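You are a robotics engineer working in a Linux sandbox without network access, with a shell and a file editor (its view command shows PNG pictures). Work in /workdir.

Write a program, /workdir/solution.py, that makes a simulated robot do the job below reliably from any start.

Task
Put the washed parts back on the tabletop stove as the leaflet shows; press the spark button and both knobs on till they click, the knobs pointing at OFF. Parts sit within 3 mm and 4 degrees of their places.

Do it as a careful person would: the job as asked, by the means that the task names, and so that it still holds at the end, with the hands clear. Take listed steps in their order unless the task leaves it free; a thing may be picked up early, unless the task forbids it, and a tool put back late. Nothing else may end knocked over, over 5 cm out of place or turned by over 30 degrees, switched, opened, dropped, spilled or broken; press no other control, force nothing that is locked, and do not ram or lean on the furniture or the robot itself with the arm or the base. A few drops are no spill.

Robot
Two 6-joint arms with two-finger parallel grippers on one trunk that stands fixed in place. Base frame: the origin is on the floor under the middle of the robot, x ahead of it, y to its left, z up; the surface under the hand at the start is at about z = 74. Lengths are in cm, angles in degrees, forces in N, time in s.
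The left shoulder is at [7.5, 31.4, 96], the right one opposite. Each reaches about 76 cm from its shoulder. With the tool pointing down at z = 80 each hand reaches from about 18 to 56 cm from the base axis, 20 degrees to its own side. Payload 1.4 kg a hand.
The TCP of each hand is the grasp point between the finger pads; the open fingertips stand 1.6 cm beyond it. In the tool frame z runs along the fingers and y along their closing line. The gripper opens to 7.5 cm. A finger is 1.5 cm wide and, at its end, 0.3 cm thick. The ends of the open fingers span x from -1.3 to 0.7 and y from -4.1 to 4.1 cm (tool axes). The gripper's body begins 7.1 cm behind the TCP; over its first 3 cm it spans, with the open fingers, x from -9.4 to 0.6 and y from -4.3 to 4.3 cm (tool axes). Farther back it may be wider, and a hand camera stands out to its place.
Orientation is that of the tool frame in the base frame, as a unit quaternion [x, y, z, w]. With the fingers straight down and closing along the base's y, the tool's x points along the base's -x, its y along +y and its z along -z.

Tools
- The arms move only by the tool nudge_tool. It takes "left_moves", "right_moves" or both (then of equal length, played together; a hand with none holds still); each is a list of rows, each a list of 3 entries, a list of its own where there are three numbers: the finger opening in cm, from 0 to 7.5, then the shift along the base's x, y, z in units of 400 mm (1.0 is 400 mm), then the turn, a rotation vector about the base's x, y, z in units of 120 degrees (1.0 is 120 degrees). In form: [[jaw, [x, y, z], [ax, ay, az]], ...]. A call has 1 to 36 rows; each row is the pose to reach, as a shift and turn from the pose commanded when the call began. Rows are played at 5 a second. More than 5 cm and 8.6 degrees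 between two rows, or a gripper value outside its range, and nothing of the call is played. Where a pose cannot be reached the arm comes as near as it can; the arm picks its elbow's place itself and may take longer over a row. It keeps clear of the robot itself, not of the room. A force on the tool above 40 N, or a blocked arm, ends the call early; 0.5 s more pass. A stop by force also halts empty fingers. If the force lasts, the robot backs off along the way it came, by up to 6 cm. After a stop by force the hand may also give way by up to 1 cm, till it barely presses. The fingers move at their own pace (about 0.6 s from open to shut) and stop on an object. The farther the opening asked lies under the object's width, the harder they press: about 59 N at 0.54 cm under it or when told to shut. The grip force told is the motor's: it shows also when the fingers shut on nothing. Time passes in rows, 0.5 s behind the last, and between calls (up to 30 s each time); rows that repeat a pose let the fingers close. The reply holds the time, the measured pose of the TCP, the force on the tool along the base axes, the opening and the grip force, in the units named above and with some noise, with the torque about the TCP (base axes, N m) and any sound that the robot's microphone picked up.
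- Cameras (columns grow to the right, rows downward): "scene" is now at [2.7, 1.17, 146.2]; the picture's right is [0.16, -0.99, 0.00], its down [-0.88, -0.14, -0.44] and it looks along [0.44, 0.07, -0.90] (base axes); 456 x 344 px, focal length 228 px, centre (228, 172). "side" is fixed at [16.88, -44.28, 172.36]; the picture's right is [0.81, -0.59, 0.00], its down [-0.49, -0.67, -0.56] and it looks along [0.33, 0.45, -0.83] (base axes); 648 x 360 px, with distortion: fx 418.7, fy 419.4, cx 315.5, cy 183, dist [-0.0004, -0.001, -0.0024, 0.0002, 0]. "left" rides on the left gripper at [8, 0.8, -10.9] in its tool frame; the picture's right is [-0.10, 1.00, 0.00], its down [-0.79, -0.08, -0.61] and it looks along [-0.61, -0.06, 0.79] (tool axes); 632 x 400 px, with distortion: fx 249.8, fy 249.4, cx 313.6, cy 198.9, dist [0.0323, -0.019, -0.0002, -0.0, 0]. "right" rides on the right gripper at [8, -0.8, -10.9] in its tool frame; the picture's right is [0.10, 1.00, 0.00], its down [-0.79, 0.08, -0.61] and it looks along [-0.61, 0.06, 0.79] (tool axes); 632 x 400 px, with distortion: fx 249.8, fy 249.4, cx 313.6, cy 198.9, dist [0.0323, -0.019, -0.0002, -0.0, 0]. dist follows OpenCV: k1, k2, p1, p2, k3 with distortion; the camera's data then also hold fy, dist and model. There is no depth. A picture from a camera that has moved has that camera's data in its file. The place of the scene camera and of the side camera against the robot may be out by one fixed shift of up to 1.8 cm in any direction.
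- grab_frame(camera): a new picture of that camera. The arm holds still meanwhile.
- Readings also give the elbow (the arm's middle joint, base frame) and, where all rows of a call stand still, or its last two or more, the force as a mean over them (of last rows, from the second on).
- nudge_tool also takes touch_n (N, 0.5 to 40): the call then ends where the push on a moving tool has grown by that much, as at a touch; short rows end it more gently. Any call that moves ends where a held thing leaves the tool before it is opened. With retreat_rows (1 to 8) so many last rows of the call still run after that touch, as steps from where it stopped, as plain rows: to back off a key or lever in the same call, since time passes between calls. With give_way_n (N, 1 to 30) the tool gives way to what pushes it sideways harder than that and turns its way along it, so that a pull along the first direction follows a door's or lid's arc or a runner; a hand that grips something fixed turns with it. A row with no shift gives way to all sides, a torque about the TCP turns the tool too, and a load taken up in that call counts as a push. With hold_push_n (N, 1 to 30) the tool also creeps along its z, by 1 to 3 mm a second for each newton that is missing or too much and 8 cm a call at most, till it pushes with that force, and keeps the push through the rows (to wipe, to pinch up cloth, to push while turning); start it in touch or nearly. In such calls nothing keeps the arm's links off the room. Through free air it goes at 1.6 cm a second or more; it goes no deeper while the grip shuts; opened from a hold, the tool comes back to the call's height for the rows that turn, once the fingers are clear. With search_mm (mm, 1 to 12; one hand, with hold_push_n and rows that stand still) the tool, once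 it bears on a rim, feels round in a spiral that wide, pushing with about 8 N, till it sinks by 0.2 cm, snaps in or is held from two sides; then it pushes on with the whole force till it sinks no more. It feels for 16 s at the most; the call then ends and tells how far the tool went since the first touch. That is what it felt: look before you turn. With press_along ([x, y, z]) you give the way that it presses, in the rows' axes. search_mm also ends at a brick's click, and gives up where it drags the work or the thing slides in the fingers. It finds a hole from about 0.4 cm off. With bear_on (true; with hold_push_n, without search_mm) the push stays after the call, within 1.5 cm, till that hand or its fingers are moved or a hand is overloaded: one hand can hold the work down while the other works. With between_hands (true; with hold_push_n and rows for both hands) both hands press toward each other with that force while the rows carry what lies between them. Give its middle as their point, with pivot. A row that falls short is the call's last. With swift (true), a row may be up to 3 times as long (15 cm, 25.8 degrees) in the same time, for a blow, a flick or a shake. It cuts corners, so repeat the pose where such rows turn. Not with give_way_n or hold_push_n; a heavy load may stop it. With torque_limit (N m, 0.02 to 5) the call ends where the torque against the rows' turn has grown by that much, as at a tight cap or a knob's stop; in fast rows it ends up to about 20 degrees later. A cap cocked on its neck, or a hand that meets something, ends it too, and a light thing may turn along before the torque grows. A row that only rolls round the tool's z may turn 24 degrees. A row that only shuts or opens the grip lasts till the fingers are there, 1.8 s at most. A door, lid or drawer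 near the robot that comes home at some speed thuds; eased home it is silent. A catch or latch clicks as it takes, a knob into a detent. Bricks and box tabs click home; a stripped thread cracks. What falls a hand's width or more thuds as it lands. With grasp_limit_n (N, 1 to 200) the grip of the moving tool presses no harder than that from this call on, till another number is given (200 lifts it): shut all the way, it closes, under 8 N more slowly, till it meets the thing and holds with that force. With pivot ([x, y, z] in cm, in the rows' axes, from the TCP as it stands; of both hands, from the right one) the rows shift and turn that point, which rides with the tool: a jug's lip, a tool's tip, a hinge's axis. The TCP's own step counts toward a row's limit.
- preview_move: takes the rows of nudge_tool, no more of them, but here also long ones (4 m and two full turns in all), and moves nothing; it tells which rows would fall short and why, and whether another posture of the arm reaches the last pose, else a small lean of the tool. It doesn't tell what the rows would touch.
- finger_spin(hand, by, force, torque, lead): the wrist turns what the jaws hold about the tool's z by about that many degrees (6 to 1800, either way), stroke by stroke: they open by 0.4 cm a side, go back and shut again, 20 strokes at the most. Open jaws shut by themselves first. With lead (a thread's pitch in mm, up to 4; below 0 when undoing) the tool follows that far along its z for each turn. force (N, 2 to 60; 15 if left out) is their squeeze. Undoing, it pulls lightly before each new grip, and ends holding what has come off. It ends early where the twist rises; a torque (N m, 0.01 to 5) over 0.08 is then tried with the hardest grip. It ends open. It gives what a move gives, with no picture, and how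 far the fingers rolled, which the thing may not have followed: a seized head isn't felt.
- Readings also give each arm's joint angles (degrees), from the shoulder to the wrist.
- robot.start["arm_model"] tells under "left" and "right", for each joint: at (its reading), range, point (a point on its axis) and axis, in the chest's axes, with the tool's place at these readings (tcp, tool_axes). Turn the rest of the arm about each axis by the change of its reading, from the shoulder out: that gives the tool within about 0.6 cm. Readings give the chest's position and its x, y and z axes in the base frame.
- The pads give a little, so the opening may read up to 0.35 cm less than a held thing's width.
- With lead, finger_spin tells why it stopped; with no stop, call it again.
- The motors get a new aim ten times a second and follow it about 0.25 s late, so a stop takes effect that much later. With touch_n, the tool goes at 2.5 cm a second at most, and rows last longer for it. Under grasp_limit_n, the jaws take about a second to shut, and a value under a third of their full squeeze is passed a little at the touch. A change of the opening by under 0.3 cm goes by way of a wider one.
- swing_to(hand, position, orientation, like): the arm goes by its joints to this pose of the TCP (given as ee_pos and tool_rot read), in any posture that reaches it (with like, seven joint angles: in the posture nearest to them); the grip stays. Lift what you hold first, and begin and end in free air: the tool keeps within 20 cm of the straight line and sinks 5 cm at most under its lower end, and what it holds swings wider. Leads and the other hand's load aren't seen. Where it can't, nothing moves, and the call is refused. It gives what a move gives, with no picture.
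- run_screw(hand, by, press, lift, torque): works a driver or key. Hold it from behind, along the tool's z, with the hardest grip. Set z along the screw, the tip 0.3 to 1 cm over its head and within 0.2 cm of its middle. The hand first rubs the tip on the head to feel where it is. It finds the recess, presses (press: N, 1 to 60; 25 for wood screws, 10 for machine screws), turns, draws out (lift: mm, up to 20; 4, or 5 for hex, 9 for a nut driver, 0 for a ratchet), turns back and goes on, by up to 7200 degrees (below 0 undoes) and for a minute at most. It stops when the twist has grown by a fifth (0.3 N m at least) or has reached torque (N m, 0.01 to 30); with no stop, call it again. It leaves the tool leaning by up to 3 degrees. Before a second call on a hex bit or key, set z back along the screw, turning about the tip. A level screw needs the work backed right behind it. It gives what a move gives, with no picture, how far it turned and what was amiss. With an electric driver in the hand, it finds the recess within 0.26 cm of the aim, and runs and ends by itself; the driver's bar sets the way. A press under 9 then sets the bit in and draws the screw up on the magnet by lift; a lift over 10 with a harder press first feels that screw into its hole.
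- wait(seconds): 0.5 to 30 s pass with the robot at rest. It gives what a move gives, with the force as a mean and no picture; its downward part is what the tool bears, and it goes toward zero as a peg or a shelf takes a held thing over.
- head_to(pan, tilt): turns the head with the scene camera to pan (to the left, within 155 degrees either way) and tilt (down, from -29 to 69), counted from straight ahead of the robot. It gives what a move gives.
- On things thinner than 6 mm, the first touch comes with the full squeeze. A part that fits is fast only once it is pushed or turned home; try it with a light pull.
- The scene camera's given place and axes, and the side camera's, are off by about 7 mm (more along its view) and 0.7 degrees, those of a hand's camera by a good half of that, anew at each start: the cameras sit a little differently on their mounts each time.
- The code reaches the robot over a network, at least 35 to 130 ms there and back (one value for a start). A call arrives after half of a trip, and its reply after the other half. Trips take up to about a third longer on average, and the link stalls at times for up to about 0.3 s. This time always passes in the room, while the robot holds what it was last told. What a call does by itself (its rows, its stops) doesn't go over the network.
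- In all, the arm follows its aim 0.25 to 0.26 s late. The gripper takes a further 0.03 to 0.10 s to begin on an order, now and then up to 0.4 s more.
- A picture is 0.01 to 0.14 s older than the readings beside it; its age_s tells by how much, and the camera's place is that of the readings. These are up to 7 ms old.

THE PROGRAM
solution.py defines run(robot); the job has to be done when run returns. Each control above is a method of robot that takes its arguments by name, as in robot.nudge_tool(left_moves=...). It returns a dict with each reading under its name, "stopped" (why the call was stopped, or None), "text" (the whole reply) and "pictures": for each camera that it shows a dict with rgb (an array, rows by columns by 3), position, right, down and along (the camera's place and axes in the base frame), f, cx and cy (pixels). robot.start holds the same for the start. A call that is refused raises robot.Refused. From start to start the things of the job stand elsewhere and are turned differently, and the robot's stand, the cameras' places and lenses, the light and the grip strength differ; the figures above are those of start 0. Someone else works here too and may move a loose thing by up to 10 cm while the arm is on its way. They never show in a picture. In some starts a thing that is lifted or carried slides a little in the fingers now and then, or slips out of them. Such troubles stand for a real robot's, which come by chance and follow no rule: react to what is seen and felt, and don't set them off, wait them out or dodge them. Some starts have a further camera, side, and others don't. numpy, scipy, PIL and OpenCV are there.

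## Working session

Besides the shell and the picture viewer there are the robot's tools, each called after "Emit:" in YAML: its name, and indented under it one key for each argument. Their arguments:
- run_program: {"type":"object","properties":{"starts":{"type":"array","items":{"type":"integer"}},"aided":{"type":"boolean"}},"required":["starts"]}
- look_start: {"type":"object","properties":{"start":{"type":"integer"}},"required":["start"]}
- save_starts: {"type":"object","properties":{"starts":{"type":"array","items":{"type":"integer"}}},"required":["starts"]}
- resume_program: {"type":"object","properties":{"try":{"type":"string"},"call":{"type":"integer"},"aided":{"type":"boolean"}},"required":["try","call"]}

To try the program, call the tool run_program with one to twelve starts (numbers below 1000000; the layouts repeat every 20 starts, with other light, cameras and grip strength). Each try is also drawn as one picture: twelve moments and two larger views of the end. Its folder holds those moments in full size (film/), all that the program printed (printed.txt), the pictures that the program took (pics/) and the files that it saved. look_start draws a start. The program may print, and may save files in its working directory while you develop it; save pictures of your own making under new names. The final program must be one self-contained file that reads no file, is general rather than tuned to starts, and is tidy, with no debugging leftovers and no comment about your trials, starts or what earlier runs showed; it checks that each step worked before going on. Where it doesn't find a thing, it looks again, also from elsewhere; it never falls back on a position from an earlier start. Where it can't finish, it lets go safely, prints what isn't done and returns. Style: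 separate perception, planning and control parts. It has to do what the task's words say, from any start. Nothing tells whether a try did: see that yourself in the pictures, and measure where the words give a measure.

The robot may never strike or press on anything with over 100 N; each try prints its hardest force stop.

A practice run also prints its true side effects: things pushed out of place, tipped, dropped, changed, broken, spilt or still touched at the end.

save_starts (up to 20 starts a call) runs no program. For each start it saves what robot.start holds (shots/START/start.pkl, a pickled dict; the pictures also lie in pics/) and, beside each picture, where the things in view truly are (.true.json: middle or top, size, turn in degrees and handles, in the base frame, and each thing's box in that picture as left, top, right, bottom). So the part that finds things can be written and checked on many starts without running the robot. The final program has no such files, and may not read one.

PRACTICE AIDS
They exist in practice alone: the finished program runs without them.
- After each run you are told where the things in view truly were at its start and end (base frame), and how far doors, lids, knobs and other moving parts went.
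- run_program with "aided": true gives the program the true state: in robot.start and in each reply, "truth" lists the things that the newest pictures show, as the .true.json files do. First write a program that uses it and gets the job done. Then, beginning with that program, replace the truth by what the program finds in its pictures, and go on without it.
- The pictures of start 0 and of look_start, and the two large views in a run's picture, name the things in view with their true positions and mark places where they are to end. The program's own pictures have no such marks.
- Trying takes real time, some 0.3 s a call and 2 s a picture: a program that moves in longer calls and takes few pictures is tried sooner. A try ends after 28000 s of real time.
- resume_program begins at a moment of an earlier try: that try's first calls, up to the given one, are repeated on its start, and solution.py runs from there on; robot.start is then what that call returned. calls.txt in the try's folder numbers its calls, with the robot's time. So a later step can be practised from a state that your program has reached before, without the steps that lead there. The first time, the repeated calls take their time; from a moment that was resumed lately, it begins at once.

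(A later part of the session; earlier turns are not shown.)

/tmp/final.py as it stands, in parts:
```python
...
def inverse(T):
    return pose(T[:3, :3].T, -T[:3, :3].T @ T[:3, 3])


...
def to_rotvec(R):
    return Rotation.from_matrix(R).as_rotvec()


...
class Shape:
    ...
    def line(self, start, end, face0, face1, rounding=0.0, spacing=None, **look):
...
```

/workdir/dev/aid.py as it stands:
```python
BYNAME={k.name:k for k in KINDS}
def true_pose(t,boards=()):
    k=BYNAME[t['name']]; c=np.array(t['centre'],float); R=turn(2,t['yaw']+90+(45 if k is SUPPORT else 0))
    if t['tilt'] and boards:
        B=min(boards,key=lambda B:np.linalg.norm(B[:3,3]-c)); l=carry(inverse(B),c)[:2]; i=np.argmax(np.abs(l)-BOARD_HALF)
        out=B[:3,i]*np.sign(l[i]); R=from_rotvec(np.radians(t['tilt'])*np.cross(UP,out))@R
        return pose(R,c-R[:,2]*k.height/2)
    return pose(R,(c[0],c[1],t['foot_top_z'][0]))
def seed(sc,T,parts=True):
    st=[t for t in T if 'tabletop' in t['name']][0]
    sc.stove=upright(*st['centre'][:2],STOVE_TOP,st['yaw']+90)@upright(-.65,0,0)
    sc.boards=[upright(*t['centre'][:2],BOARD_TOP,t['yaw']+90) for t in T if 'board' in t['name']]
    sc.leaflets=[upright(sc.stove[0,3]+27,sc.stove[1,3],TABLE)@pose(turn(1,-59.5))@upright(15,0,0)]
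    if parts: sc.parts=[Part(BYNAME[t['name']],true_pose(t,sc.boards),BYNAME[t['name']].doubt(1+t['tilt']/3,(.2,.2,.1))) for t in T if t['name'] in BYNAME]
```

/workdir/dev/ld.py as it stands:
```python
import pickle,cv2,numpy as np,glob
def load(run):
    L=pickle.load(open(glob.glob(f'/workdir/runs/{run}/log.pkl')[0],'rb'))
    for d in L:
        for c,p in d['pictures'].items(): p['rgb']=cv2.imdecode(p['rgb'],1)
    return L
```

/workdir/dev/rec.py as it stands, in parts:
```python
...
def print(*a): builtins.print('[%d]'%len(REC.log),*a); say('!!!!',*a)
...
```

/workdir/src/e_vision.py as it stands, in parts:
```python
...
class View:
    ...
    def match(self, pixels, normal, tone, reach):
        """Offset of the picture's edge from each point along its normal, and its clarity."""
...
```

View /workdir/v/a.png

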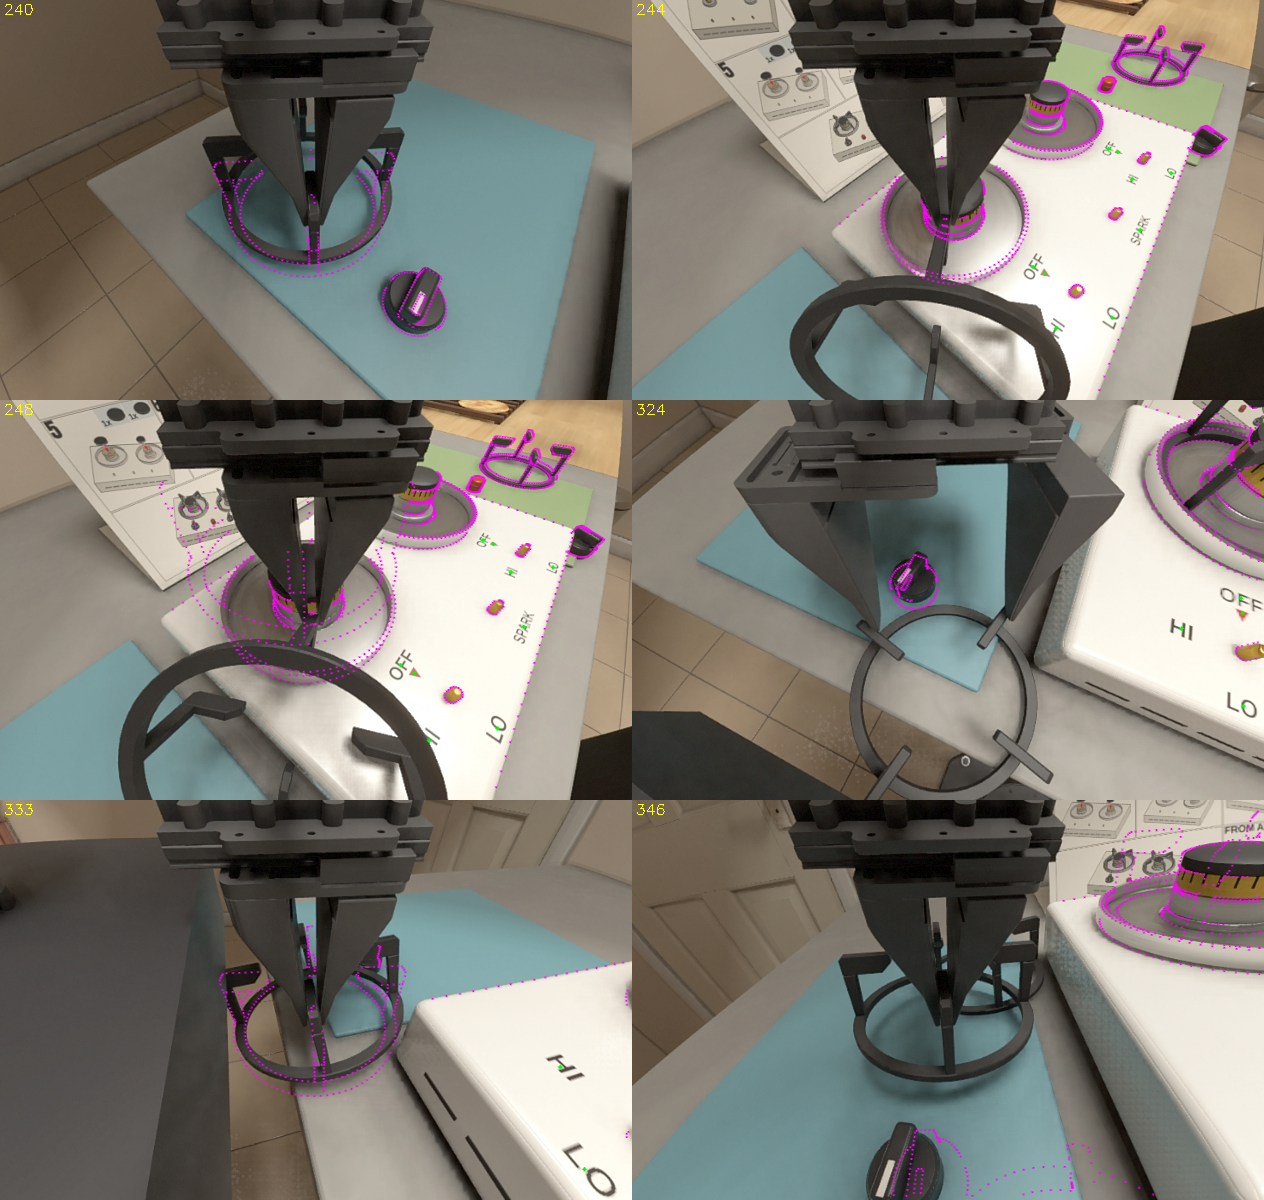

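```bash
cd /workdir && cat > dev/h1.py <<'E'
"""change of hold during carries"""
exec(open('/workdir/dev/ba.py').read()); exec(open('/workdir/dev/aid.py').read())
for run in sys.argv[2:]:
    L=pickle.load(open(f'/workdir/runs/{run}/log.pkl','rb')); first=None; line=[]
    for k,d in enumerate(L):
        n=d.get('note')
        if not n: continue
        if n['hold'] is None:
            if line: print(run[4:],' '.join(line))
            first=None; line=[]; continue
        if not n['fits']: continue
        f=n['fits'][0]
        if sys.argv[1] not in f[0]: continue
        h=inverse(n['tool'])@f[4]
        if first is None: first=n['hold']; line.append('%d:'%k)
        if len(line)<4:
            M=h@inverse(first); line.append('[%.1f %.1f %.1f|%.2f %.2f %.2f]'%(*np.degrees(to_rotvec(M[:3,:3])),*M[:3,3]))
E
python dev/h1.py support 010_start21 010_start34 011_start22 011_start23 011_start24 011_start25 011_start26 011_start27 011_start41; python dev/h1.py pan\  x 2>/dev/null; python dev/h1.py drip 011_start22 011_start23 011_start27 011_start41 011_start36; python dev/h1.py '' 011_start27
```

```text
start22 249: [-0.0 -0.0 0.0|-0.06 0.01 -0.04] [-0.1 0.1 -0.1|-0.06 -0.01 -0.04] [-0.1 0.1 -0.1|-0.06 -0.01 -0.04]
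start22 272: [0.0 0.2 -0.2|0.03 -0.10 0.00] [-0.0 0.2 -0.1|0.03 -0.10 0.00] [0.0 0.3 -0.1|0.03 -0.09 -0.00]
start23 288: [0.2 0.1 -0.0|0.01 -0.03 -0.02] [0.1 0.2 -0.1|0.01 -0.04 -0.02] [0.1 0.2 -0.2|0.01 -0.04 -0.02]
start23 308: [0.0 0.0 -0.0|-0.02 0.04 -0.05] [-0.0 0.1 -0.1|-0.02 0.04 -0.06] [-0.1 0.0 -0.1|0.00 0.03 -0.06]
start24 224: [-0.0 0.2 -0.0|-0.08 -0.05 -0.15] [-0.0 0.3 -0.1|-0.08 -0.05 -0.16] [-0.0 0.3 -0.2|-0.08 -0.06 -0.16]
start24 244: [-0.0 -0.1 -0.1|0.00 -0.11 -0.03] [-0.1 0.1 0.1|-0.00 -0.10 -0.04] [-0.1 0.1 0.1|-0.00 -0.10 -0.04]
start25 241: [0.0 0.1 0.0|-0.00 -0.01 -0.01] [-0.0 0.1 -0.0|-0.00 -0.02 -0.02] [-0.0 0.1 -0.0|-0.00 -0.02 -0.01]
start25 262: [-0.0 0.1 -0.3|-0.02 -0.10 -0.06] [0.1 0.1 -0.2|-0.02 -0.09 -0.06] [0.1 0.2 -0.2|-0.02 -0.09 -0.06]
start26 365: [0.1 0.1 0.1|-0.01 0.02 -0.03] [0.0 0.1 -0.0|-0.01 0.01 -0.03] [0.0 0.1 -0.0|-0.01 0.01 -0.03]
start26 390: [0.0 0.0 0.1|-0.02 0.04 -0.09] [0.1 0.1 0.1|-0.02 0.04 -0.09] [0.1 0.1 0.0|-0.00 0.03 -0.10]
start27 240: [0.1 -0.1 0.2|-0.05 -0.07 -0.02] [0.1 -0.1 0.2|-0.05 -0.07 -0.02] [0.1 -0.1 0.2|-0.05 -0.07 -0.02]
start27 270: [0.3 0.5 -0.0|-0.03 0.06 -0.07] [0.3 4.2 0.0|-0.07 0.09 -0.05] [0.3 4.2 -0.1|-0.07 0.08 -0.06]
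start27 333: [8.4 10.8 -2.2|-0.12 0.15 0.14] [1.2 14.2 0.1|0.05 0.12 -0.87] [1.1 14.3 0.1|0.05 0.12 -0.87]
start27 361: [-0.3 -0.1 0.2|-0.05 0.13 -0.04] [-0.3 0.0 0.1|-0.05 0.13 -0.06] [-0.3 0.1 0.2|-0.05 0.13 -0.06]
start27 532: [0.1 -0.3 0.1|0.01 0.01 -0.09] [0.1 -0.3 0.0|0.01 0.00 -0.10] [0.0 -0.3 0.1|0.01 0.01 -0.10]
start41 278: [0.1 0.2 0.0|0.02 -0.01 -0.03] [0.0 0.2 0.0|0.02 -0.03 -0.03] [0.0 0.2 0.1|0.01 -0.02 -0.03]
start41 298: [0.0 0.1 0.0|-0.01 0.03 -0.00] [0.1 0.2 0.0|-0.01 0.03 -0.00] [0.0 0.1 0.0|-0.01 0.03 -0.00]
start22 37: [-0.2 0.1 0.0|-0.10 0.04 0.05] [-0.2 0.0 0.0|-0.11 0.04 0.07] [-0.2 0.0 0.0|-0.10 0.04 0.08]
start22 61: [-0.1 0.1 0.0|0.07 -0.07 -0.06] [0.1 0.1 0.0|0.06 -0.08 -0.06] [0.2 0.2 0.0|0.07 -0.08 -0.08]
start23 39: [0.2 -0.2 -0.0|-0.46 -0.12 -0.07] [0.2 -0.2 -0.0|-0.46 -0.12 -0.07] [0.2 -0.2 -0.0|-0.46 -0.12 -0.07]
start23 64: [0.2 -0.2 0.0|-0.58 0.05 -0.10] [0.5 -0.2 0.0|-0.59 0.05 -0.12] [0.6 -0.2 0.0|-0.59 0.05 -0.13]
start27 37: [-0.2 0.1 0.0|-0.63 0.10 -0.07] [-0.1 0.1 0.0|-0.62 0.10 -0.07] [-0.1 0.2 0.0|-0.62 0.10 -0.09]
start27 57: [0.0 -0.1 -0.0|-0.24 0.12 0.02] [-0.1 -0.1 0.0|-0.24 0.12 0.02] [-0.2 -0.0 0.0|-0.24 0.12 0.01]
start41 38: [0.3 -0.2 0.0|-0.75 0.04 -0.03] [0.4 -0.1 0.0|-0.76 0.04 -0.02] [0.5 -0.1 0.0|-0.76 0.04 -0.03]
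start41 60: [-0.1 0.1 0.0|-0.12 0.07 -0.18] [0.2 0.1 -0.0|-0.13 0.07 -0.20] [0.3 0.1 -0.0|-0.13 0.07 -0.20]
start36 52: [-0.4 0.1 0.0|0.09 -0.03 -0.03] [-0.5 0.2 0.0|0.08 -0.03 -0.03] [-0.5 0.2 0.0|0.09 -0.03 -0.03]
start36 74: [-0.7 -0.2 0.1|0.34 0.04 -0.04] [-0.6 -0.2 0.1|0.34 0.04 -0.05] [-0.6 -0.2 0.1|0.34 0.04 -0.05]
start27 37: [-0.2 0.1 0.0|-0.63 0.10 -0.07] [-0.1 0.1 0.0|-0.62 0.10 -0.07] [-0.1 0.2 0.0|-0.62 0.10 -0.09]
start27 57: [0.0 -0.1 -0.0|-0.24 0.12 0.02] [-0.1 -0.1 0.0|-0.24 0.12 0.02] [-0.2 -0.0 0.0|-0.24 0.12 0.01]
start27 81: [-0.2 -0.1 0.0|-0.00 0.15 -0.03] [-0.3 -0.1 0.0|-0.00 0.16 -0.03] [-0.3 -0.1 0.0|-0.00 0.16 -0.03]
start27 105: [-0.3 -0.6 0.1|0.03 0.01 0.10] [-0.3 -0.4 0.1|0.02 0.00 0.11] [-0.4 -0.4 0.1|0.01 0.01 0.13]
start27 126: [-0.0 -0.4 0.0|-0.05 0.03 -0.01] [-0.0 -0.1 -0.0|-0.06 0.03 -0.02]
start27 143: [0.4 -0.4 0.0|-0.08 0.06 -0.05] [0.4 -0.1 0.0|-0.08 0.05 -0.05] [0.3 -0.1 0.0|-0.08 0.04 -0.06]
start27 162: [-0.1 -0.4 0.0|-0.02 0.04 -0.05] [0.1 -0.2 -0.0|-0.03 0.04 -0.05] [0.1 -0.1 -0.0|-0.03 0.04 -0.05]
start27 182: [-0.5 -0.2 0.0|-0.05 -0.01 -0.01]
start27 198: [0.1 -0.1 -0.0|-0.05 0.16 -0.01] [-0.0 0.1 0.0|-0.05 0.16 -0.02] [-0.1 -0.1 0.0|-0.05 0.15 -0.02]
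start27 219: [-0.2 -0.4 0.1|-0.00 0.05 -0.00] [-0.2 -0.4 0.1|-0.00 0.05 0.01] [-0.3 -0.4 0.1|0.00 0.05 -0.00]
start27 240: [0.1 -0.1 0.2|-0.05 -0.07 -0.02] [0.1 -0.1 0.2|-0.05 -0.07 -0.02] [0.1 -0.1 0.2|-0.05 -0.07 -0.02]
start27 270: [0.3 0.5 -0.0|-0.03 0.06 -0.07] [0.3 4.2 0.0|-0.07 0.09 -0.05] [0.3 4.2 -0.1|-0.07 0.08 -0.06]
start27 333: [8.4 10.8 -2.2|-0.12 0.15 0.14] [1.2 14.2 0.1|0.05 0.12 -0.87] [1.1 14.3 0.1|0.05 0.12 -0.87]
start27 361: [-0.3 -0.1 0.2|-0.05 0.13 -0.04] [-0.3 0.0 0.1|-0.05 0.13 -0.06] [-0.3 0.1 0.2|-0.05 0.13 -0.06]
start27 394: [0.1 0.3 0.4|0.04 -0.01 -0.07] [1.0 -5.1 1.4|-0.33 -0.05 0.54] [1.0 -4.9 1.3|-0.33 -0.04 0.53]
start27 412: [-0.1 0.1 0.4|-0.02 0.01 -0.04] [0.1 0.2 0.7|-0.02 0.01 -0.06] [0.0 0.2 0.9|-0.01 0.02 -0.07]
start27 436: [0.0 0.4 -0.8|0.06 -0.03 -0.02] [-0.1 -0.0 -1.1|0.08 -0.04 -0.03] [-0.1 -0.3 -1.2|0.10 -0.04 -0.04]
start27 457: [0.2 -0.5 -0.0|-0.00 0.08 -0.02] [0.3 -0.6 -0.0|-0.00 0.09 -0.01] [0.5 -0.7 -0.0|-0.01 0.10 0.00]
start27 502: [-0.2 -0.5 -0.0|-0.03 0.03 -0.03] [-0.1 -0.4 -0.0|-0.03 0.04 -0.03] [-0.1 -0.3 -0.0|-0.03 0.03 -0.03]
start27 532: [0.1 -0.3 0.1|0.01 0.01 -0.09] [0.1 -0.3 0.0|0.01 0.00 -0.10] [0.0 -0.3 0.1|0.01 0.01 -0.10]
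```

```bash
cd /workdir && sh=() ; f(){ awk -v a=$2 -v b=$3 '{if(match($0,/(pic|call) [0-9]+/)){split(substr($0,RSTART,RLENGTH),x," ");k=x[2]+0} if(k>=a&&k<=b)print}' runs/$1/dev.txt | sed 's/the force on the tool changed by as much as.*heard/TOUCH/; s/stopped: None heard None//; s/, .press_along.: .0, 0, -1.//' | cut -c1-170; }; f 011_start22 184 235
```

```text
   pic 185 t415 r loc 0.78/929 [ 0.0  0.1 -0.0 | 0.01 -0.03  0.05] 
     trk urner cap 0.99,0.99/211 [-0.1 -0.2  0.0 |-0.04  0.01  0.02] at 41.34 -26.26 74.65 l0.3 y0.0 TRUE [40.6, -26.8] y33.0 t0 z74.6 
   call 186 right {'touch_n': 10} F [0.2, 0.0, 0.7] w 6.3 
   pic 187 t418 r loc 0.80/659 [-0.0 -0.0 -0.0 | 0.02 -0.03 -0.03] 
     trk urner cap 0.89,0.89/220 [-0.0 -0.0  0.0 | 0.01 -0.01 -0.02] at 41.35 -26.27 74.62 l0.4 y0.0 TRUE [40.6, -26.8] y33.0 t0 z74.6 
   jaws 0.0 -> 4.33
   pic 190 t423 r loc 0.80/1163 [-0.1  0.1  0.1 |-0.05  0.04 -0.02] 
     trk urner cap 0.98,0.98/178 [-0.1  0.2 -0.0 | 0.02 -0.03  0.00] at 41.16 -26.31 76.98 l0.8 y-0.2 TRUE [40.4, -26.8] y33.0 t0 z76.9 
   pic 192 t427 r loc 0.85/3199 [ 0.0 -0.0 -0.0 |-0.02 -0.03  0.03] 
     trk urner cap 0.99,0.99/178 [ 0.1  0.1  0.0 | 0.01  0.01 -0.01] at 49.67 -6.01 89.28 l0.4 y19.8 TRUE [49.1, -6.5] y53.0 t0 z89.2 
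   pic 194 t431 r loc 0.83/3232 [-0.0  0.1 -0.0 |-0.01 -0.05 -0.10] 
     trk urner cap 0.72,0.86/178 [-1.0 -7.8  0.0 |-0.29 -0.08  0.14] at 49.15 -6.09 84.84 l7.5 y19.9 TRUE [48.8, -6.5] y53.0 t0 z84.6 
   pic 196 t435 r loc 0.84/3227 [-0.0 -0.0  0.1 |-0.05  0.10 -0.03] 
     trk urner cap 0.78,0.87/200 [-0.1  0.8 -0.0 |-0.08 -0.03  0.06] at 49.31 -5.85 84.94 l0.8 y19.7 TRUE [49.1, -6.3] y53.0 t6 z84.3 
   call 201 right {'touch_n': 8} F [-0.2, -0.6, 0.7] w 4.33 stopped: stopped in row 4 (right hand): TOUCH None
   pic 202 t444 r loc 0.84/3263 [ 0.0  0.0  0.0 |-0.00 -0.01  0.03] 
     trk urner cap 0.80,0.84/203 [-0.1  0.4  0.0 |-0.03  0.00  0.03] at 49.54 -5.97 84.71 l0.5 y20.0 TRUE [49.4, -6.4] y54.0 t7 z84.1 
     misfit 0.10 1.03 0.5
   call 203 right {'hold_push_n': 4} F [0.9, 1.0, 4.4] w 4.33 
   pic 204 t448 r loc 0.84/3259 [ 0.0 -0.0 -0.0 | 0.01 -0.01  0.02] 
     trk urner cap 0.81,0.83/203 [-0.1  0.5  0.0 |-0.01 -0.02  0.02] at 49.54 -5.99 84.72 l0.5 y20.0 TRUE [49.4, -6.4] y54.0 t6 z84.1 
     misfit 0.11 1.04 0.5
   pic 206 t452 r loc 0.84/3254 [ 0.0 -0.0 -0.0 | 0.04 -0.04  0.05] 
     trk urner cap 0.81,0.80/203 [-0.1  0.1  0.0 |-0.02  0.00  0.01] at 49.52 -5.98 84.74 l0.4 y19.9 TRUE [49.4, -6.4] y54.0 t7 z84.1 
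   call 211 right {'touch_n': 8} F [-1.3, -1.2, 1.0] w 4.33 stopped: stopped in row 4 (right hand): TOUCH None
   pic 212 t460 r loc 0.84/3242 [-0.0 -0.0 -0.0 |-0.02 -0.01 -0.01] 
     trk urner cap 0.81,0.81/200 [-0.1  0.3 -0.0 | 0.00 -0.01  0.01] at 49.52 -6.00 84.75 l0.3 y20.0 TRUE [49.4, -6.4] y54.0 t6 z84.1 
     misfit 0.13 1.07 0.3
   call 213 right {'hold_push_n': 8, 'search_mm': 6} F [-1.8, -1.0, 8.0] w 4.33 
   pic 214 t480 r loc 0.83/3286 [-0.0 -0.0 -0.0 | 0.02 -0.01  0.10] 
     trk urner cap 0.76,0.83/204 [ 0.2 -0.2  0.0 |-0.01 -0.01  0.00] at 49.61 -5.91 84.70 l0.3 y20.0 TRUE [49.5, -6.3] y54.0 t6 z84.1 
     misfit 0.05 1.02 0.3
   pic 216 t484 r loc 0.83/3293 [-0.0 -0.0  0.0 |-0.01  0.01  0.01] 
     trk urner cap 0.79,0.81/201 [-0.0  0.1 -0.0 |-0.01  0.00  0.02] at 49.62 -5.90 84.74 l0.3 y20.0 TRUE [49.5, -6.3] y54.0 t6 z84.1 
   call 217 right {'touch_n': 8} F [-1.9, -0.8, 1.0] w 4.33 stopped: stopped in row 4 (right hand): TOUCH None
   pic 218 t487 r loc 0.83/3275 [-0.0  0.0 -0.0 | 0.02 -0.04 -0.06] 
     trk urner cap 0.77,0.80/204 [-0.1 -0.1  0.0 |-0.01  0.01  0.01] at 49.55 -5.99 84.78 l0.5 y20.0 TRUE [49.4, -6.4] y54.0 t6 z84.1 
     misfit 0.10 1.10 0.5
   call 219 right {'hold_push_n': 8, 'search_mm': 6} F [4.1, 2.5, 7.8] w 4.33 
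   pic 220 t507 r loc 0.80/3253 [ 0.1 -0.1 -0.1 | 0.18  0.05  0.06] 
     trk urner cap 0.75,0.77/204 [ 0.1 -0.1  0.0 |-0.00 -0.02  0.01] at 49.41 -5.93 84.67 l3.2 y19.9 TRUE [49.3, -6.3] y53.0 t3 z84.2 
     misfit 0.23 0.99 3.2
!!!! the right small burner cap does not go home; trying again
   pic 223 t514 r loc 0.84/2342 [ 0.2  0.1  0.2 |-0.08 -0.05 -0.07] 
     trk urner cap 0.63,0.96/204 [ 5.2  1.4 -0.1 | 0.33 -0.28 -0.33] at 48.81 -6.44 88.28 l7.2 y-39.4 TRUE [48.3, -7.0] y-6.0 t7 z87.8 
   pic 225 t519 r loc 0.84/3183 [-0.1 -0.0 -0.2 | 0.01 -0.06 -0.02] 
     trk urner cap 0.93,0.93/175 [-0.0  0.0  0.0 | 0.03  0.01 -0.03] at 49.20 -6.37 88.80 l1.8 y18.9 TRUE [48.6, -6.9] y53.0 t2 z88.7 
   pic 227 t523 r loc 0.82/3207 [ 0.0  0.1  0.1 |-0.04  0.06 -0.02] 
     trk urner cap 0.80,0.81/176 [-0.1  0.2  0.0 |-0.02 -0.00  0.02] at 49.22 -6.14 84.64 l1.2 y20.0 TRUE [48.6, -6.7] y54.0 t1 z84.5 
   pic 229 t526 r loc 0.81/3265 [-0.0  0.0 -0.0 | 0.03 -0.05 -0.01] 
     trk urner cap 0.81,0.81/178 [-0.0  0.1  0.0 | 0.00 -0.01 -0.00] at 49.45 -6.05 84.73 l0.9 y20.1 TRUE [48.8, -6.6] y54.0 t1 z84.7 
   call 234 right {'touch_n': 8} F [0.1, -0.7, 0.2] w 4.33 stopped: stopped in row 4 (right hand): TOUCH None
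   pic 235 t534 r loc 0.81/3224 [ 0.0  0.0 -0.0 |-0.03  0.05  0.02] 
     trk urner cap 0.93,0.93/179 [ 0.2 -0.4  0.0 |-0.00  0.00 -0.01] at 49.47 -5.91 83.86 l0.2 y19.9 TRUE [48.9, -6.4] y53.0 t0 z83.8 
     misfit 0.17 0.18 0.2
   jaws 6.3 -> 6.3
```

```bash
cd /workdir && cat > dev/seg.sh <<'E'
awk -v a=$2 -v b=$3 '{if(match($0,/(pic|call) [0-9]+/)){split(substr($0,RSTART,RLENGTH),x," ");k=x[2]+0} if(k>=a&&k<=b)print}' /workdir/runs/$1/dev.txt | sed 's/stopped: stopped in row \([0-9]*\).*the force on the tool changed by as much as.*heard/TOUCH \1/; s/stopped: None heard None//; s/, .press_along.: .0, 0, -1.//' | awk '/^   pic /{if(p)print p; p=$1" "$2" "$4" "$6; if($NF=="DISAGREE")p=p" DIS"; next} /^     trk/{sub(/^ +trk/,""); print p" |"$0; p=""; next} {if(p)print p; p=""; print}' | cut -c1-175
E
sh dev/seg.sh 011_start23 183 250; echo; sh dev/seg.sh 011_start25 204 216
```

```text
pic 185 r 0.79/525 | urner cap 0.95,0.95/195 [-0.5 -0.0  0.0 | 0.00  0.05  0.09] at 59.58 -6.80 74.65 l0.5 y0.0 TRUE [59.6, -8.0] y-103.0 t0 z74.6 
pic 187 r 0.88/380 | urner cap 0.85,0.85/193 [ 0.3 -0.3  0.0 | 0.02  0.07  0.00] at 59.59 -6.74 74.65 l0.4 y0.0 TRUE [59.6, -8.0] y-103.0 t0 z74.6 
   call 188 right {'touch_n': 10} F [-0.9, -0.7, -0.2] w 6.23 
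pic 189 r 0.81/338 | urner cap 0.72,0.84/193 [ 4.0 -6.0  0.1 |-0.55 -0.19  0.08] at 59.04 -6.93 74.74 l7.4 y0.0 TRUE [59.6, -8.0] y-103.0 t0 z74.6 
!!!! the fingers did not get round the small burner cap; trying again
== right small burner cap right cost 3.1 lean 36 from [59.  -6.9 74.7] direct
pic 192 r 0.78/129 | urner cap 0.81,0.85/201 [-1.7  0.6 -0.1 | 0.08  0.25  0.10] at 59.12 -6.68 74.83 l6.1 y-0.0 TRUE [59.6, -8.0] y-103.0 t0 z74.6 
pic 194 r 0.90/48 | urner cap 0.79,0.82/197 [-0.7 -0.5 -0.1 |-0.06  0.01 -0.11] at 59.06 -6.67 74.72 l6.4 y-0.1 TRUE [59.6, -8.0] y-103.0 t0 z74.6 
   call 195 right {'touch_n': 10} F [0.0, -0.3, -0.1] w 6.23 
pic 196 r 0.67/48 | urner cap 0.60,0.73/191 [-0.4 -3.4 -0.1 |-0.42  0.04  0.05] at 58.65 -6.63 74.77 l9.7 y-0.2 TRUE [59.6, -8.0] y-103.0 t0 z74.6 
!!!! the fingers did not get round the small burner cap; trying again
== right small burner cap right cost 3.1 lean 35 from [58.6 -6.6 74.8] direct
pic 199 r 0.93/851 | urner cap 0.97,0.97/193 [-1.1  7.3 -0.1 | 1.05 -0.15 -0.17] at 59.70 -6.77 74.60 l2.3 y-0.2 TRUE [59.6, -8.0] y-103.0 t0 z74.6 
pic 201 r 0.89/587 | urner cap 0.91,0.91/193 [ 0.2  1.0  0.0 |-0.04 -0.04  0.02] at 59.67 -6.82 74.62 l1.4 y-0.2 TRUE [59.6, -8.0] y-103.0 t0 z74.6 
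   call 202 right {'touch_n': 10} F [-1.2, 0.0, 1.4] w 6.23 
pic 203 r 0.78/489 | urner cap 0.73,0.83/192 [ 0.4  0.3  0.0 |-0.03  0.00 -0.03] at 59.64 -6.82 74.59 l1.2 y-0.2 TRUE [59.6, -8.0] y-103.0 t0 z74.6 
   jaws 0.0 -> 4.34
pic 207 r 0.90/824 | urner cap 0.98,0.98/161 [-0.2  0.5  0.0 | 0.05  0.09  0.20] at 59.48 -6.90 76.70 l0.4 y69.8 TRUE [59.4, -8.1] y-103.0 t0 z76.7 
pic 209 r 0.86/2689 | urner cap 0.97,0.97/161 [-0.0 -0.1 -0.0 | 0.00  0.00 -0.00] at 48.94 9.57 89.26 l0.5 y40.7 TRUE [49.0, 8.4] y-132.0 t1 z89.2 
pic 211 r 0.81/2630 | urner cap 0.93,0.93/161 [ 0.0  0.1 -0.0 |-0.00 -0.00 -0.00] at 48.83 9.53 85.04 l0.1 y40.2 TRUE [48.9, 8.4] y-132.0 t1 z85.0 
   call 214 right {'touch_n': 8} F [-0.6, -1.3, -0.6] w 4.34 TOUCH 4 None
pic 215 r 0.82/2595 | urner cap 0.95,0.95/161 [-0.1 -0.1 -0.0 | 0.00 -0.00  0.00] at 48.97 9.69 84.21 l0.3 y40.2 TRUE [49.1, 8.6] y-132.0 t1 z84.1 
     misfit 0.08 0.53 0.3
   call 216 right {'hold_push_n': 4} F [-1.6, -1.0, 2.3] w 4.34 
pic 217 r 0.82/2590 | urner cap 0.93,0.93/161 [-0.0 -0.1 -0.0 | 0.01 -0.00 -0.00] at 49.08 9.78 84.14 l0.8 y40.2 TRUE [49.2, 8.7] y-132.0 t0 z84.1 
     misfit 0.23 0.46 0.8
pic 219 r 0.81/2501 | urner cap 0.92,0.92/161 [ 0.0  0.1 -0.0 | 0.01  0.00 -0.00] at 48.89 9.60 84.19 l0.0 y40.6 TRUE [49.0, 8.5] y-132.0 t1 z84.1 
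pic 221 r 0.83/2565 | urner cap 0.89,0.89/161 [-0.0 -0.0  0.0 | 0.00 -0.01  0.00] at 48.86 9.48 84.52 l0.3 y40.5 TRUE [48.9, 8.4] y-132.0 t1 z84.4 
   call 226 right {'touch_n': 8} F [-1.6, -1.0, 3.6] w 4.34 
pic 227 r 0.81/2542 | urner cap 0.94,0.94/161 [-0.1 -0.0 -0.0 |-0.01  0.00  0.00] at 49.08 9.67 84.16 l0.8 y40.2 TRUE [49.2, 8.5] y-132.0 t0 z84.1 
     misfit 0.17 0.48 0.8
   call 228 right {'hold_push_n': 8, 'search_mm': 6} F [1.8, 0.1, 8.8] w 4.34 
pic 229 r 0.68/2528 | urner cap 0.91,0.91/159 [ 0.0  0.1  0.0 |-0.00  0.01 -0.00] at 49.01 9.69 84.15 l5.2 y39.6 TRUE [49.2, 8.5] y-133.0 t4 z83.9 
     misfit 0.12 0.47 5.2
pic 231 r 0.82/2500 | urner cap 0.92,0.92/159 [-0.0  0.1 -0.0 | 0.00 -0.00  0.00] at 48.75 9.40 84.13 l0.7 y40.1 TRUE [48.8, 8.3] y-132.0 t2 z84.0 
pic 233 r 0.81/2504 | urner cap 0.93,0.93/159 [-0.1 -0.1  0.0 | 0.00 -0.01  0.00] at 48.67 9.33 84.24 l1.2 y40.2 TRUE [48.8, 8.2] y-132.0 t2 z84.1 
pic 235 r 0.81/2484 | urner cap 0.92,0.92/159 [-0.0 -0.0  0.0 | 0.00 -0.00  0.00] at 48.65 9.32 84.25 l1.0 y40.5 TRUE [48.7, 8.2] y-131.0 t2 z84.1 
   call 240 right {'touch_n': 8} F [1.1, 2.5, -0.3] w 4.34 TOUCH 4 None
pic 241 r 0.81/2504 | urner cap 0.94,0.94/159 [ 0.0  0.0 -0.0 | 0.00  0.00 -0.00] at 48.74 9.31 84.25 l0.5 y40.4 TRUE [48.8, 8.2] y-132.0 t2 z84.1 
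     misfit 0.37 0.57 0.5
   call 242 right {'hold_push_n': 8, 'search_mm': 6} F [1.2, -1.4, 7.4] w 4.34 
pic 243 r 0.81/2550 | urner cap 0.86,0.90/161 [ 0.5 -0.2  0.0 |-0.00 -0.01 -0.02] at 48.71 9.48 84.18 l6.9 y39.5 TRUE [48.7, 8.3] y-132.0 t5 z83.9 
     misfit 0.25 0.50 6.9
!!!! the right small burner cap does not go home; trying again
!!!! the right hand did not get through; trying again
pic 248 r 0.88/1129 | urner cap 0.98,0.98/161 [-0.4  0.2  0.0 |-0.02  0.01  0.02] at 36.57 4.08 81.75 l2.9 y41.7 TRUE [36.6, 3.0] y-130.0 t4 z81.6 
pic 250 r 0.88/1110 | urner cap 0.98,0.98/161 [-0.1  0.1  0.0 |-0.01 -0.00  0.00] at 36.86 4.28 82.06 l1.5 y41.4 TRUE [36.9, 3.2] y-130.0 t3 z81.9 

pic 206 r 0.85/1310 | urner cap 0.93,0.93/191 [-0.0 -0.3  0.0 |-0.12  0.19 -0.05] at 46.32 -19.47 74.60 l0.3 y0.0 TRUE [47.7, -20.5] y47.0 t0 z74.6 
pic 208 r 0.90/981 | urner cap 0.85,0.85/196 [-0.0  0.1 -0.0 | 0.02  0.08 -0.00] at 46.34 -19.40 74.60 l0.2 y0.0 TRUE [47.7, -20.5] y47.0 t0 z74.6 
   call 209 right {'touch_n': 10} F [0.2, 0.5, 0.5] w 6.28 
pic 210 r 0.86/959 | urner cap 0.68,0.79/198 [ 3.4 -4.9  0.0 |-0.37 -0.14  0.08] at 45.97 -19.54 74.68 l6.0 y0.0 TRUE [47.7, -20.5] y47.0 t0 z74.6 
!!!! the fingers did not get round the small burner cap; trying again
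== right small burner cap right cost 2.1 lean 30 from [ 46.  -19.5  74.7] direct
pic 213 r 0.77/1217 | urner cap 0.85,0.87/188 [-2.4  3.5 -0.0 | 0.52  0.22 -0.12] at 46.49 -19.32 74.55 l1.8 y0.0 TRUE [47.7, -20.5] y47.0 t0 z74.6 
pic 215 r 0.75/797 | urner cap 0.77,0.81/197 [-0.6  0.5 -0.0 |-0.04 -0.06 -0.05] at 46.45 -19.38 74.50 l1.1 y-0.0 TRUE [47.7, -20.5] y47.0 t0 z74.6 
   call 216 right {'touch_n': 10} F [-0.5, -0.9, 2.0] w 6.28 
```

```bash
cd /workdir && sh dev/seg.sh 011_start41 98 160
```

```text
pic 98 r 0.84/601 | rner head 0.87,0.87/450 [ 0.1 -1.7 -0.0 |-0.02  0.07 -0.04] at 52.75 -11.95 74.61 l2.3 y-0.0 TRUE [52.9, -11.0] y-109.0 t0 z74.6 
pic 100 r 0.82/381 | rner head 0.84,0.84/455 [ 0.2 -0.2  0.0 | 0.03  0.08 -0.01] at 52.78 -11.87 74.60 l2.5 y-0.0 TRUE [52.9, -11.0] y-109.0 t0 z74.6 
   call 101 right {'touch_n': 10} F [-1.4, -0.3, 0.8] w 6.05 
pic 102 r 0.93/288 | rner head 0.79,0.80/437 [ 0.0 -0.0 -0.0 | 0.01 -0.02 -0.00] at 52.79 -11.89 74.60 l2.6 y-0.0 TRUE [52.9, -11.0] y-109.0 t0 z74.6 
   jaws 0.0 -> 4.14
pic 105 r 0.85/385 | rner head 0.82,0.83/391 [ 0.2 -0.3  0.0 | 0.07  0.03 -0.01] at 52.66 -11.99 76.76 l2.6 y20.0 TRUE [52.7, -11.0] y-109.0 t0 z76.7 
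pic 107 r 0.88/2326 | rner head 0.81,0.81/391 [ 0.1 -0.0 -0.0 | 0.00  0.01 -0.01] at 43.80 7.34 86.82 l0.4 y49.9 TRUE [43.9, 8.1] y-80.0 t3 z86.7 
pic 109 r 0.88/2383 | rner head 0.81,0.81/393 [ 0.1  0.1  0.0 |-0.00  0.02 -0.01] at 43.77 7.29 83.23 l0.2 y49.9 TRUE [43.8, 8.1] y-80.0 t3 z83.2 
   call 112 right {'touch_n': 8} F [-2.9, -2.3, -0.4] w 4.14 TOUCH 5 None
pic 113 r 0.87/2279 | rner head 0.80,0.80/393 [ 0.1  0.0  0.0 | 0.01  0.01 -0.00] at 43.81 7.52 82.64 l0.2 y50.0 TRUE [43.9, 8.3] y-79.0 t3 z82.6 
     misfit 0.02 1.23 0.2
   call 114 right {'hold_push_n': 4} F [0.9, 1.4, 0.0] w 4.14 
pic 115 r 0.86/2224 | rner head 0.78,0.76/391 [-0.1  0.0 -0.0 | 0.01 -0.00 -0.01] at 43.96 7.70 81.85 l0.5 y50.0 TRUE [44.0, 8.5] y-79.0 t3 z81.8 
     misfit 0.21 0.44 0.5
pic 117 r 0.89/2350 | rner head 0.80,0.80/392 [ 0.1  0.1 -0.0 |-0.00  0.01 -0.00] at 43.63 7.38 82.93 l0.3 y50.0 TRUE [43.7, 8.2] y-79.0 t3 z82.8 
   call 119 right {'touch_n': 8} F [-3.2, -3.5, -0.7] w 4.14 TOUCH 5 None
pic 120 r 0.87/2312 | rner head 0.79,0.78/391 [ 0.2  0.2 -0.0 |-0.01  0.01 -0.00] at 43.65 7.44 82.65 l0.4 y49.7 TRUE [43.7, 8.2] y-80.0 t3 z82.6 
     misfit 0.20 1.24 0.4
   call 121 right {'hold_push_n': 8, 'search_mm': 6} F [-0.8, -3.6, 9.6] w 4.14 
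pic 122 r 0.71/2301 | rner head 0.80,0.80/392 [ 0.0 -0.1 -0.0 | 0.01 -0.00 -0.00] at 43.54 7.59 82.46 l3.5 y49.3 TRUE [43.5, 8.3] y-80.0 t3 z82.6 
     misfit 0.29 1.05 3.5
pic 124 r 0.88/2350 | rner head 0.78,0.77/391 [ 0.2 -0.1 -0.0 |-0.00  0.00  0.01] at 43.04 7.68 82.67 l1.0 y50.2 TRUE [43.1, 8.5] y-79.0 t3 z82.6 
pic 126 r 0.89/2358 | rner head 0.77,0.78/394 [ 0.0 -0.1 -0.0 |-0.00 -0.00  0.00] at 42.94 7.63 82.71 l1.5 y50.2 TRUE [43.0, 8.4] y-79.0 t4 z82.6 
pic 128 r 0.88/2289 | rner head 0.78,0.73/396 [-0.0 -0.0  0.0 |-0.00  0.00 -0.00] at 42.87 7.52 82.73 l1.8 y50.1 TRUE [42.9, 8.3] y-79.0 t5 z82.6 
   call 133 right {'touch_n': 8} F [-1.4, -0.7, -0.6] w 4.14 TOUCH 3 None
pic 134 r 0.88/2265 | rner head 0.80,0.79/394 [ 0.0 -0.1  0.0 | 0.00 -0.01  0.00] at 43.55 7.29 82.67 l0.5 y49.8 TRUE [43.6, 8.1] y-80.0 t4 z82.6 
     misfit 0.37 1.26 0.5
   call 135 right {'hold_push_n': 8, 'search_mm': 6} F [0.6, -3.3, 9.0] w 4.14 
pic 136 r 0.87/2265 | rner head 0.79,0.79/396 [ 0.0  0.1  0.0 |-0.00  0.00 -0.01] at 43.35 7.41 82.60 l4.1 y49.4 TRUE [43.3, 8.2] y-80.0 t3 z82.6 
     misfit 0.49 1.19 4.1
!!!! the right small burner head does not go home; trying again
pic 139 r 0.89/2388 | rner head 0.83,0.84/396 [-0.2 -0.1  0.0 |-0.00 -0.01  0.01] at 42.31 7.53 86.13 l2.9 y50.3 TRUE [42.4, 8.3] y-79.0 t6 z85.9 
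pic 141 r 0.89/2388 | rner head 0.82,0.82/395 [-0.1 -0.2  0.0 | 0.01 -0.01  0.00] at 42.95 7.13 86.34 l1.9 y50.2 TRUE [43.0, 7.9] y-79.0 t5 z86.2 
pic 143 r 0.89/2296 | rner head 0.77,0.77/394 [ 0.2  0.0 -0.0 |-0.01  0.01  0.01] at 43.15 7.22 82.98 l1.5 y50.1 TRUE [43.2, 8.0] y-79.0 t5 z82.8 
pic 145 r 0.89/2316 | rner head 0.78,0.76/396 [ 0.0  0.1 -0.0 |-0.00  0.01 -0.01] at 43.47 7.28 83.00 l0.9 y49.7 TRUE [43.5, 8.1] y-80.0 t4 z82.9 
pic 147 r 0.87/2329 | rner head 0.79,0.79/394 [-0.0  0.0 -0.0 | 0.00  0.00 -0.00] at 43.56 7.37 83.08 l0.7 y49.8 TRUE [43.6, 8.2] y-80.0 t4 z83.0 
   call 152 right {'touch_n': 8} F [-0.6, -1.2, -1.6] w 4.14 TOUCH 4 None
pic 153 r 0.87/2321 | rner head 0.78,0.77/396 [ 0.0  0.1  0.0 |-0.01 -0.00  0.00] at 43.71 7.41 82.65 l0.1 y50.1 TRUE [43.7, 8.2] y-79.0 t3 z82.6 
     misfit 0.18 1.24 0.1
   call 154 right {'hold_push_n': 4} F [-0.8, -1.4, 2.3] w 4.14 
pic 155 r 0.87/2324 | rner head 0.78,0.79/396 [ 0.1  0.1  0.0 |-0.01  0.01  0.00] at 43.72 7.45 82.63 l0.3 y50.1 TRUE [43.8, 8.2] y-79.0 t3 z82.6 
     misfit 0.14 1.22 0.3
pic 157 r 0.88/2363 | rner head 0.80,0.80/393 [-0.1  0.1 -0.0 | 0.00 -0.00 -0.00] at 43.73 7.49 82.97 l0.2 y50.1 TRUE [43.8, 8.3] y-79.0 t3 z82.9 
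   call 159 right {'touch_n': 8} F [-0.3, -2.0, -0.5] w 4.14 TOUCH 3 None
pic 160 r 0.87/2255 | rner head 0.79,0.79/395 [ 0.0  0.1 -0.0 |-0.00  0.00 -0.00] at 43.71 7.48 82.65 l0.3 y50.1 TRUE [43.7, 8.3] y-79.0 t3 z82.6 
     misfit 0.13 1.24 0.3
```

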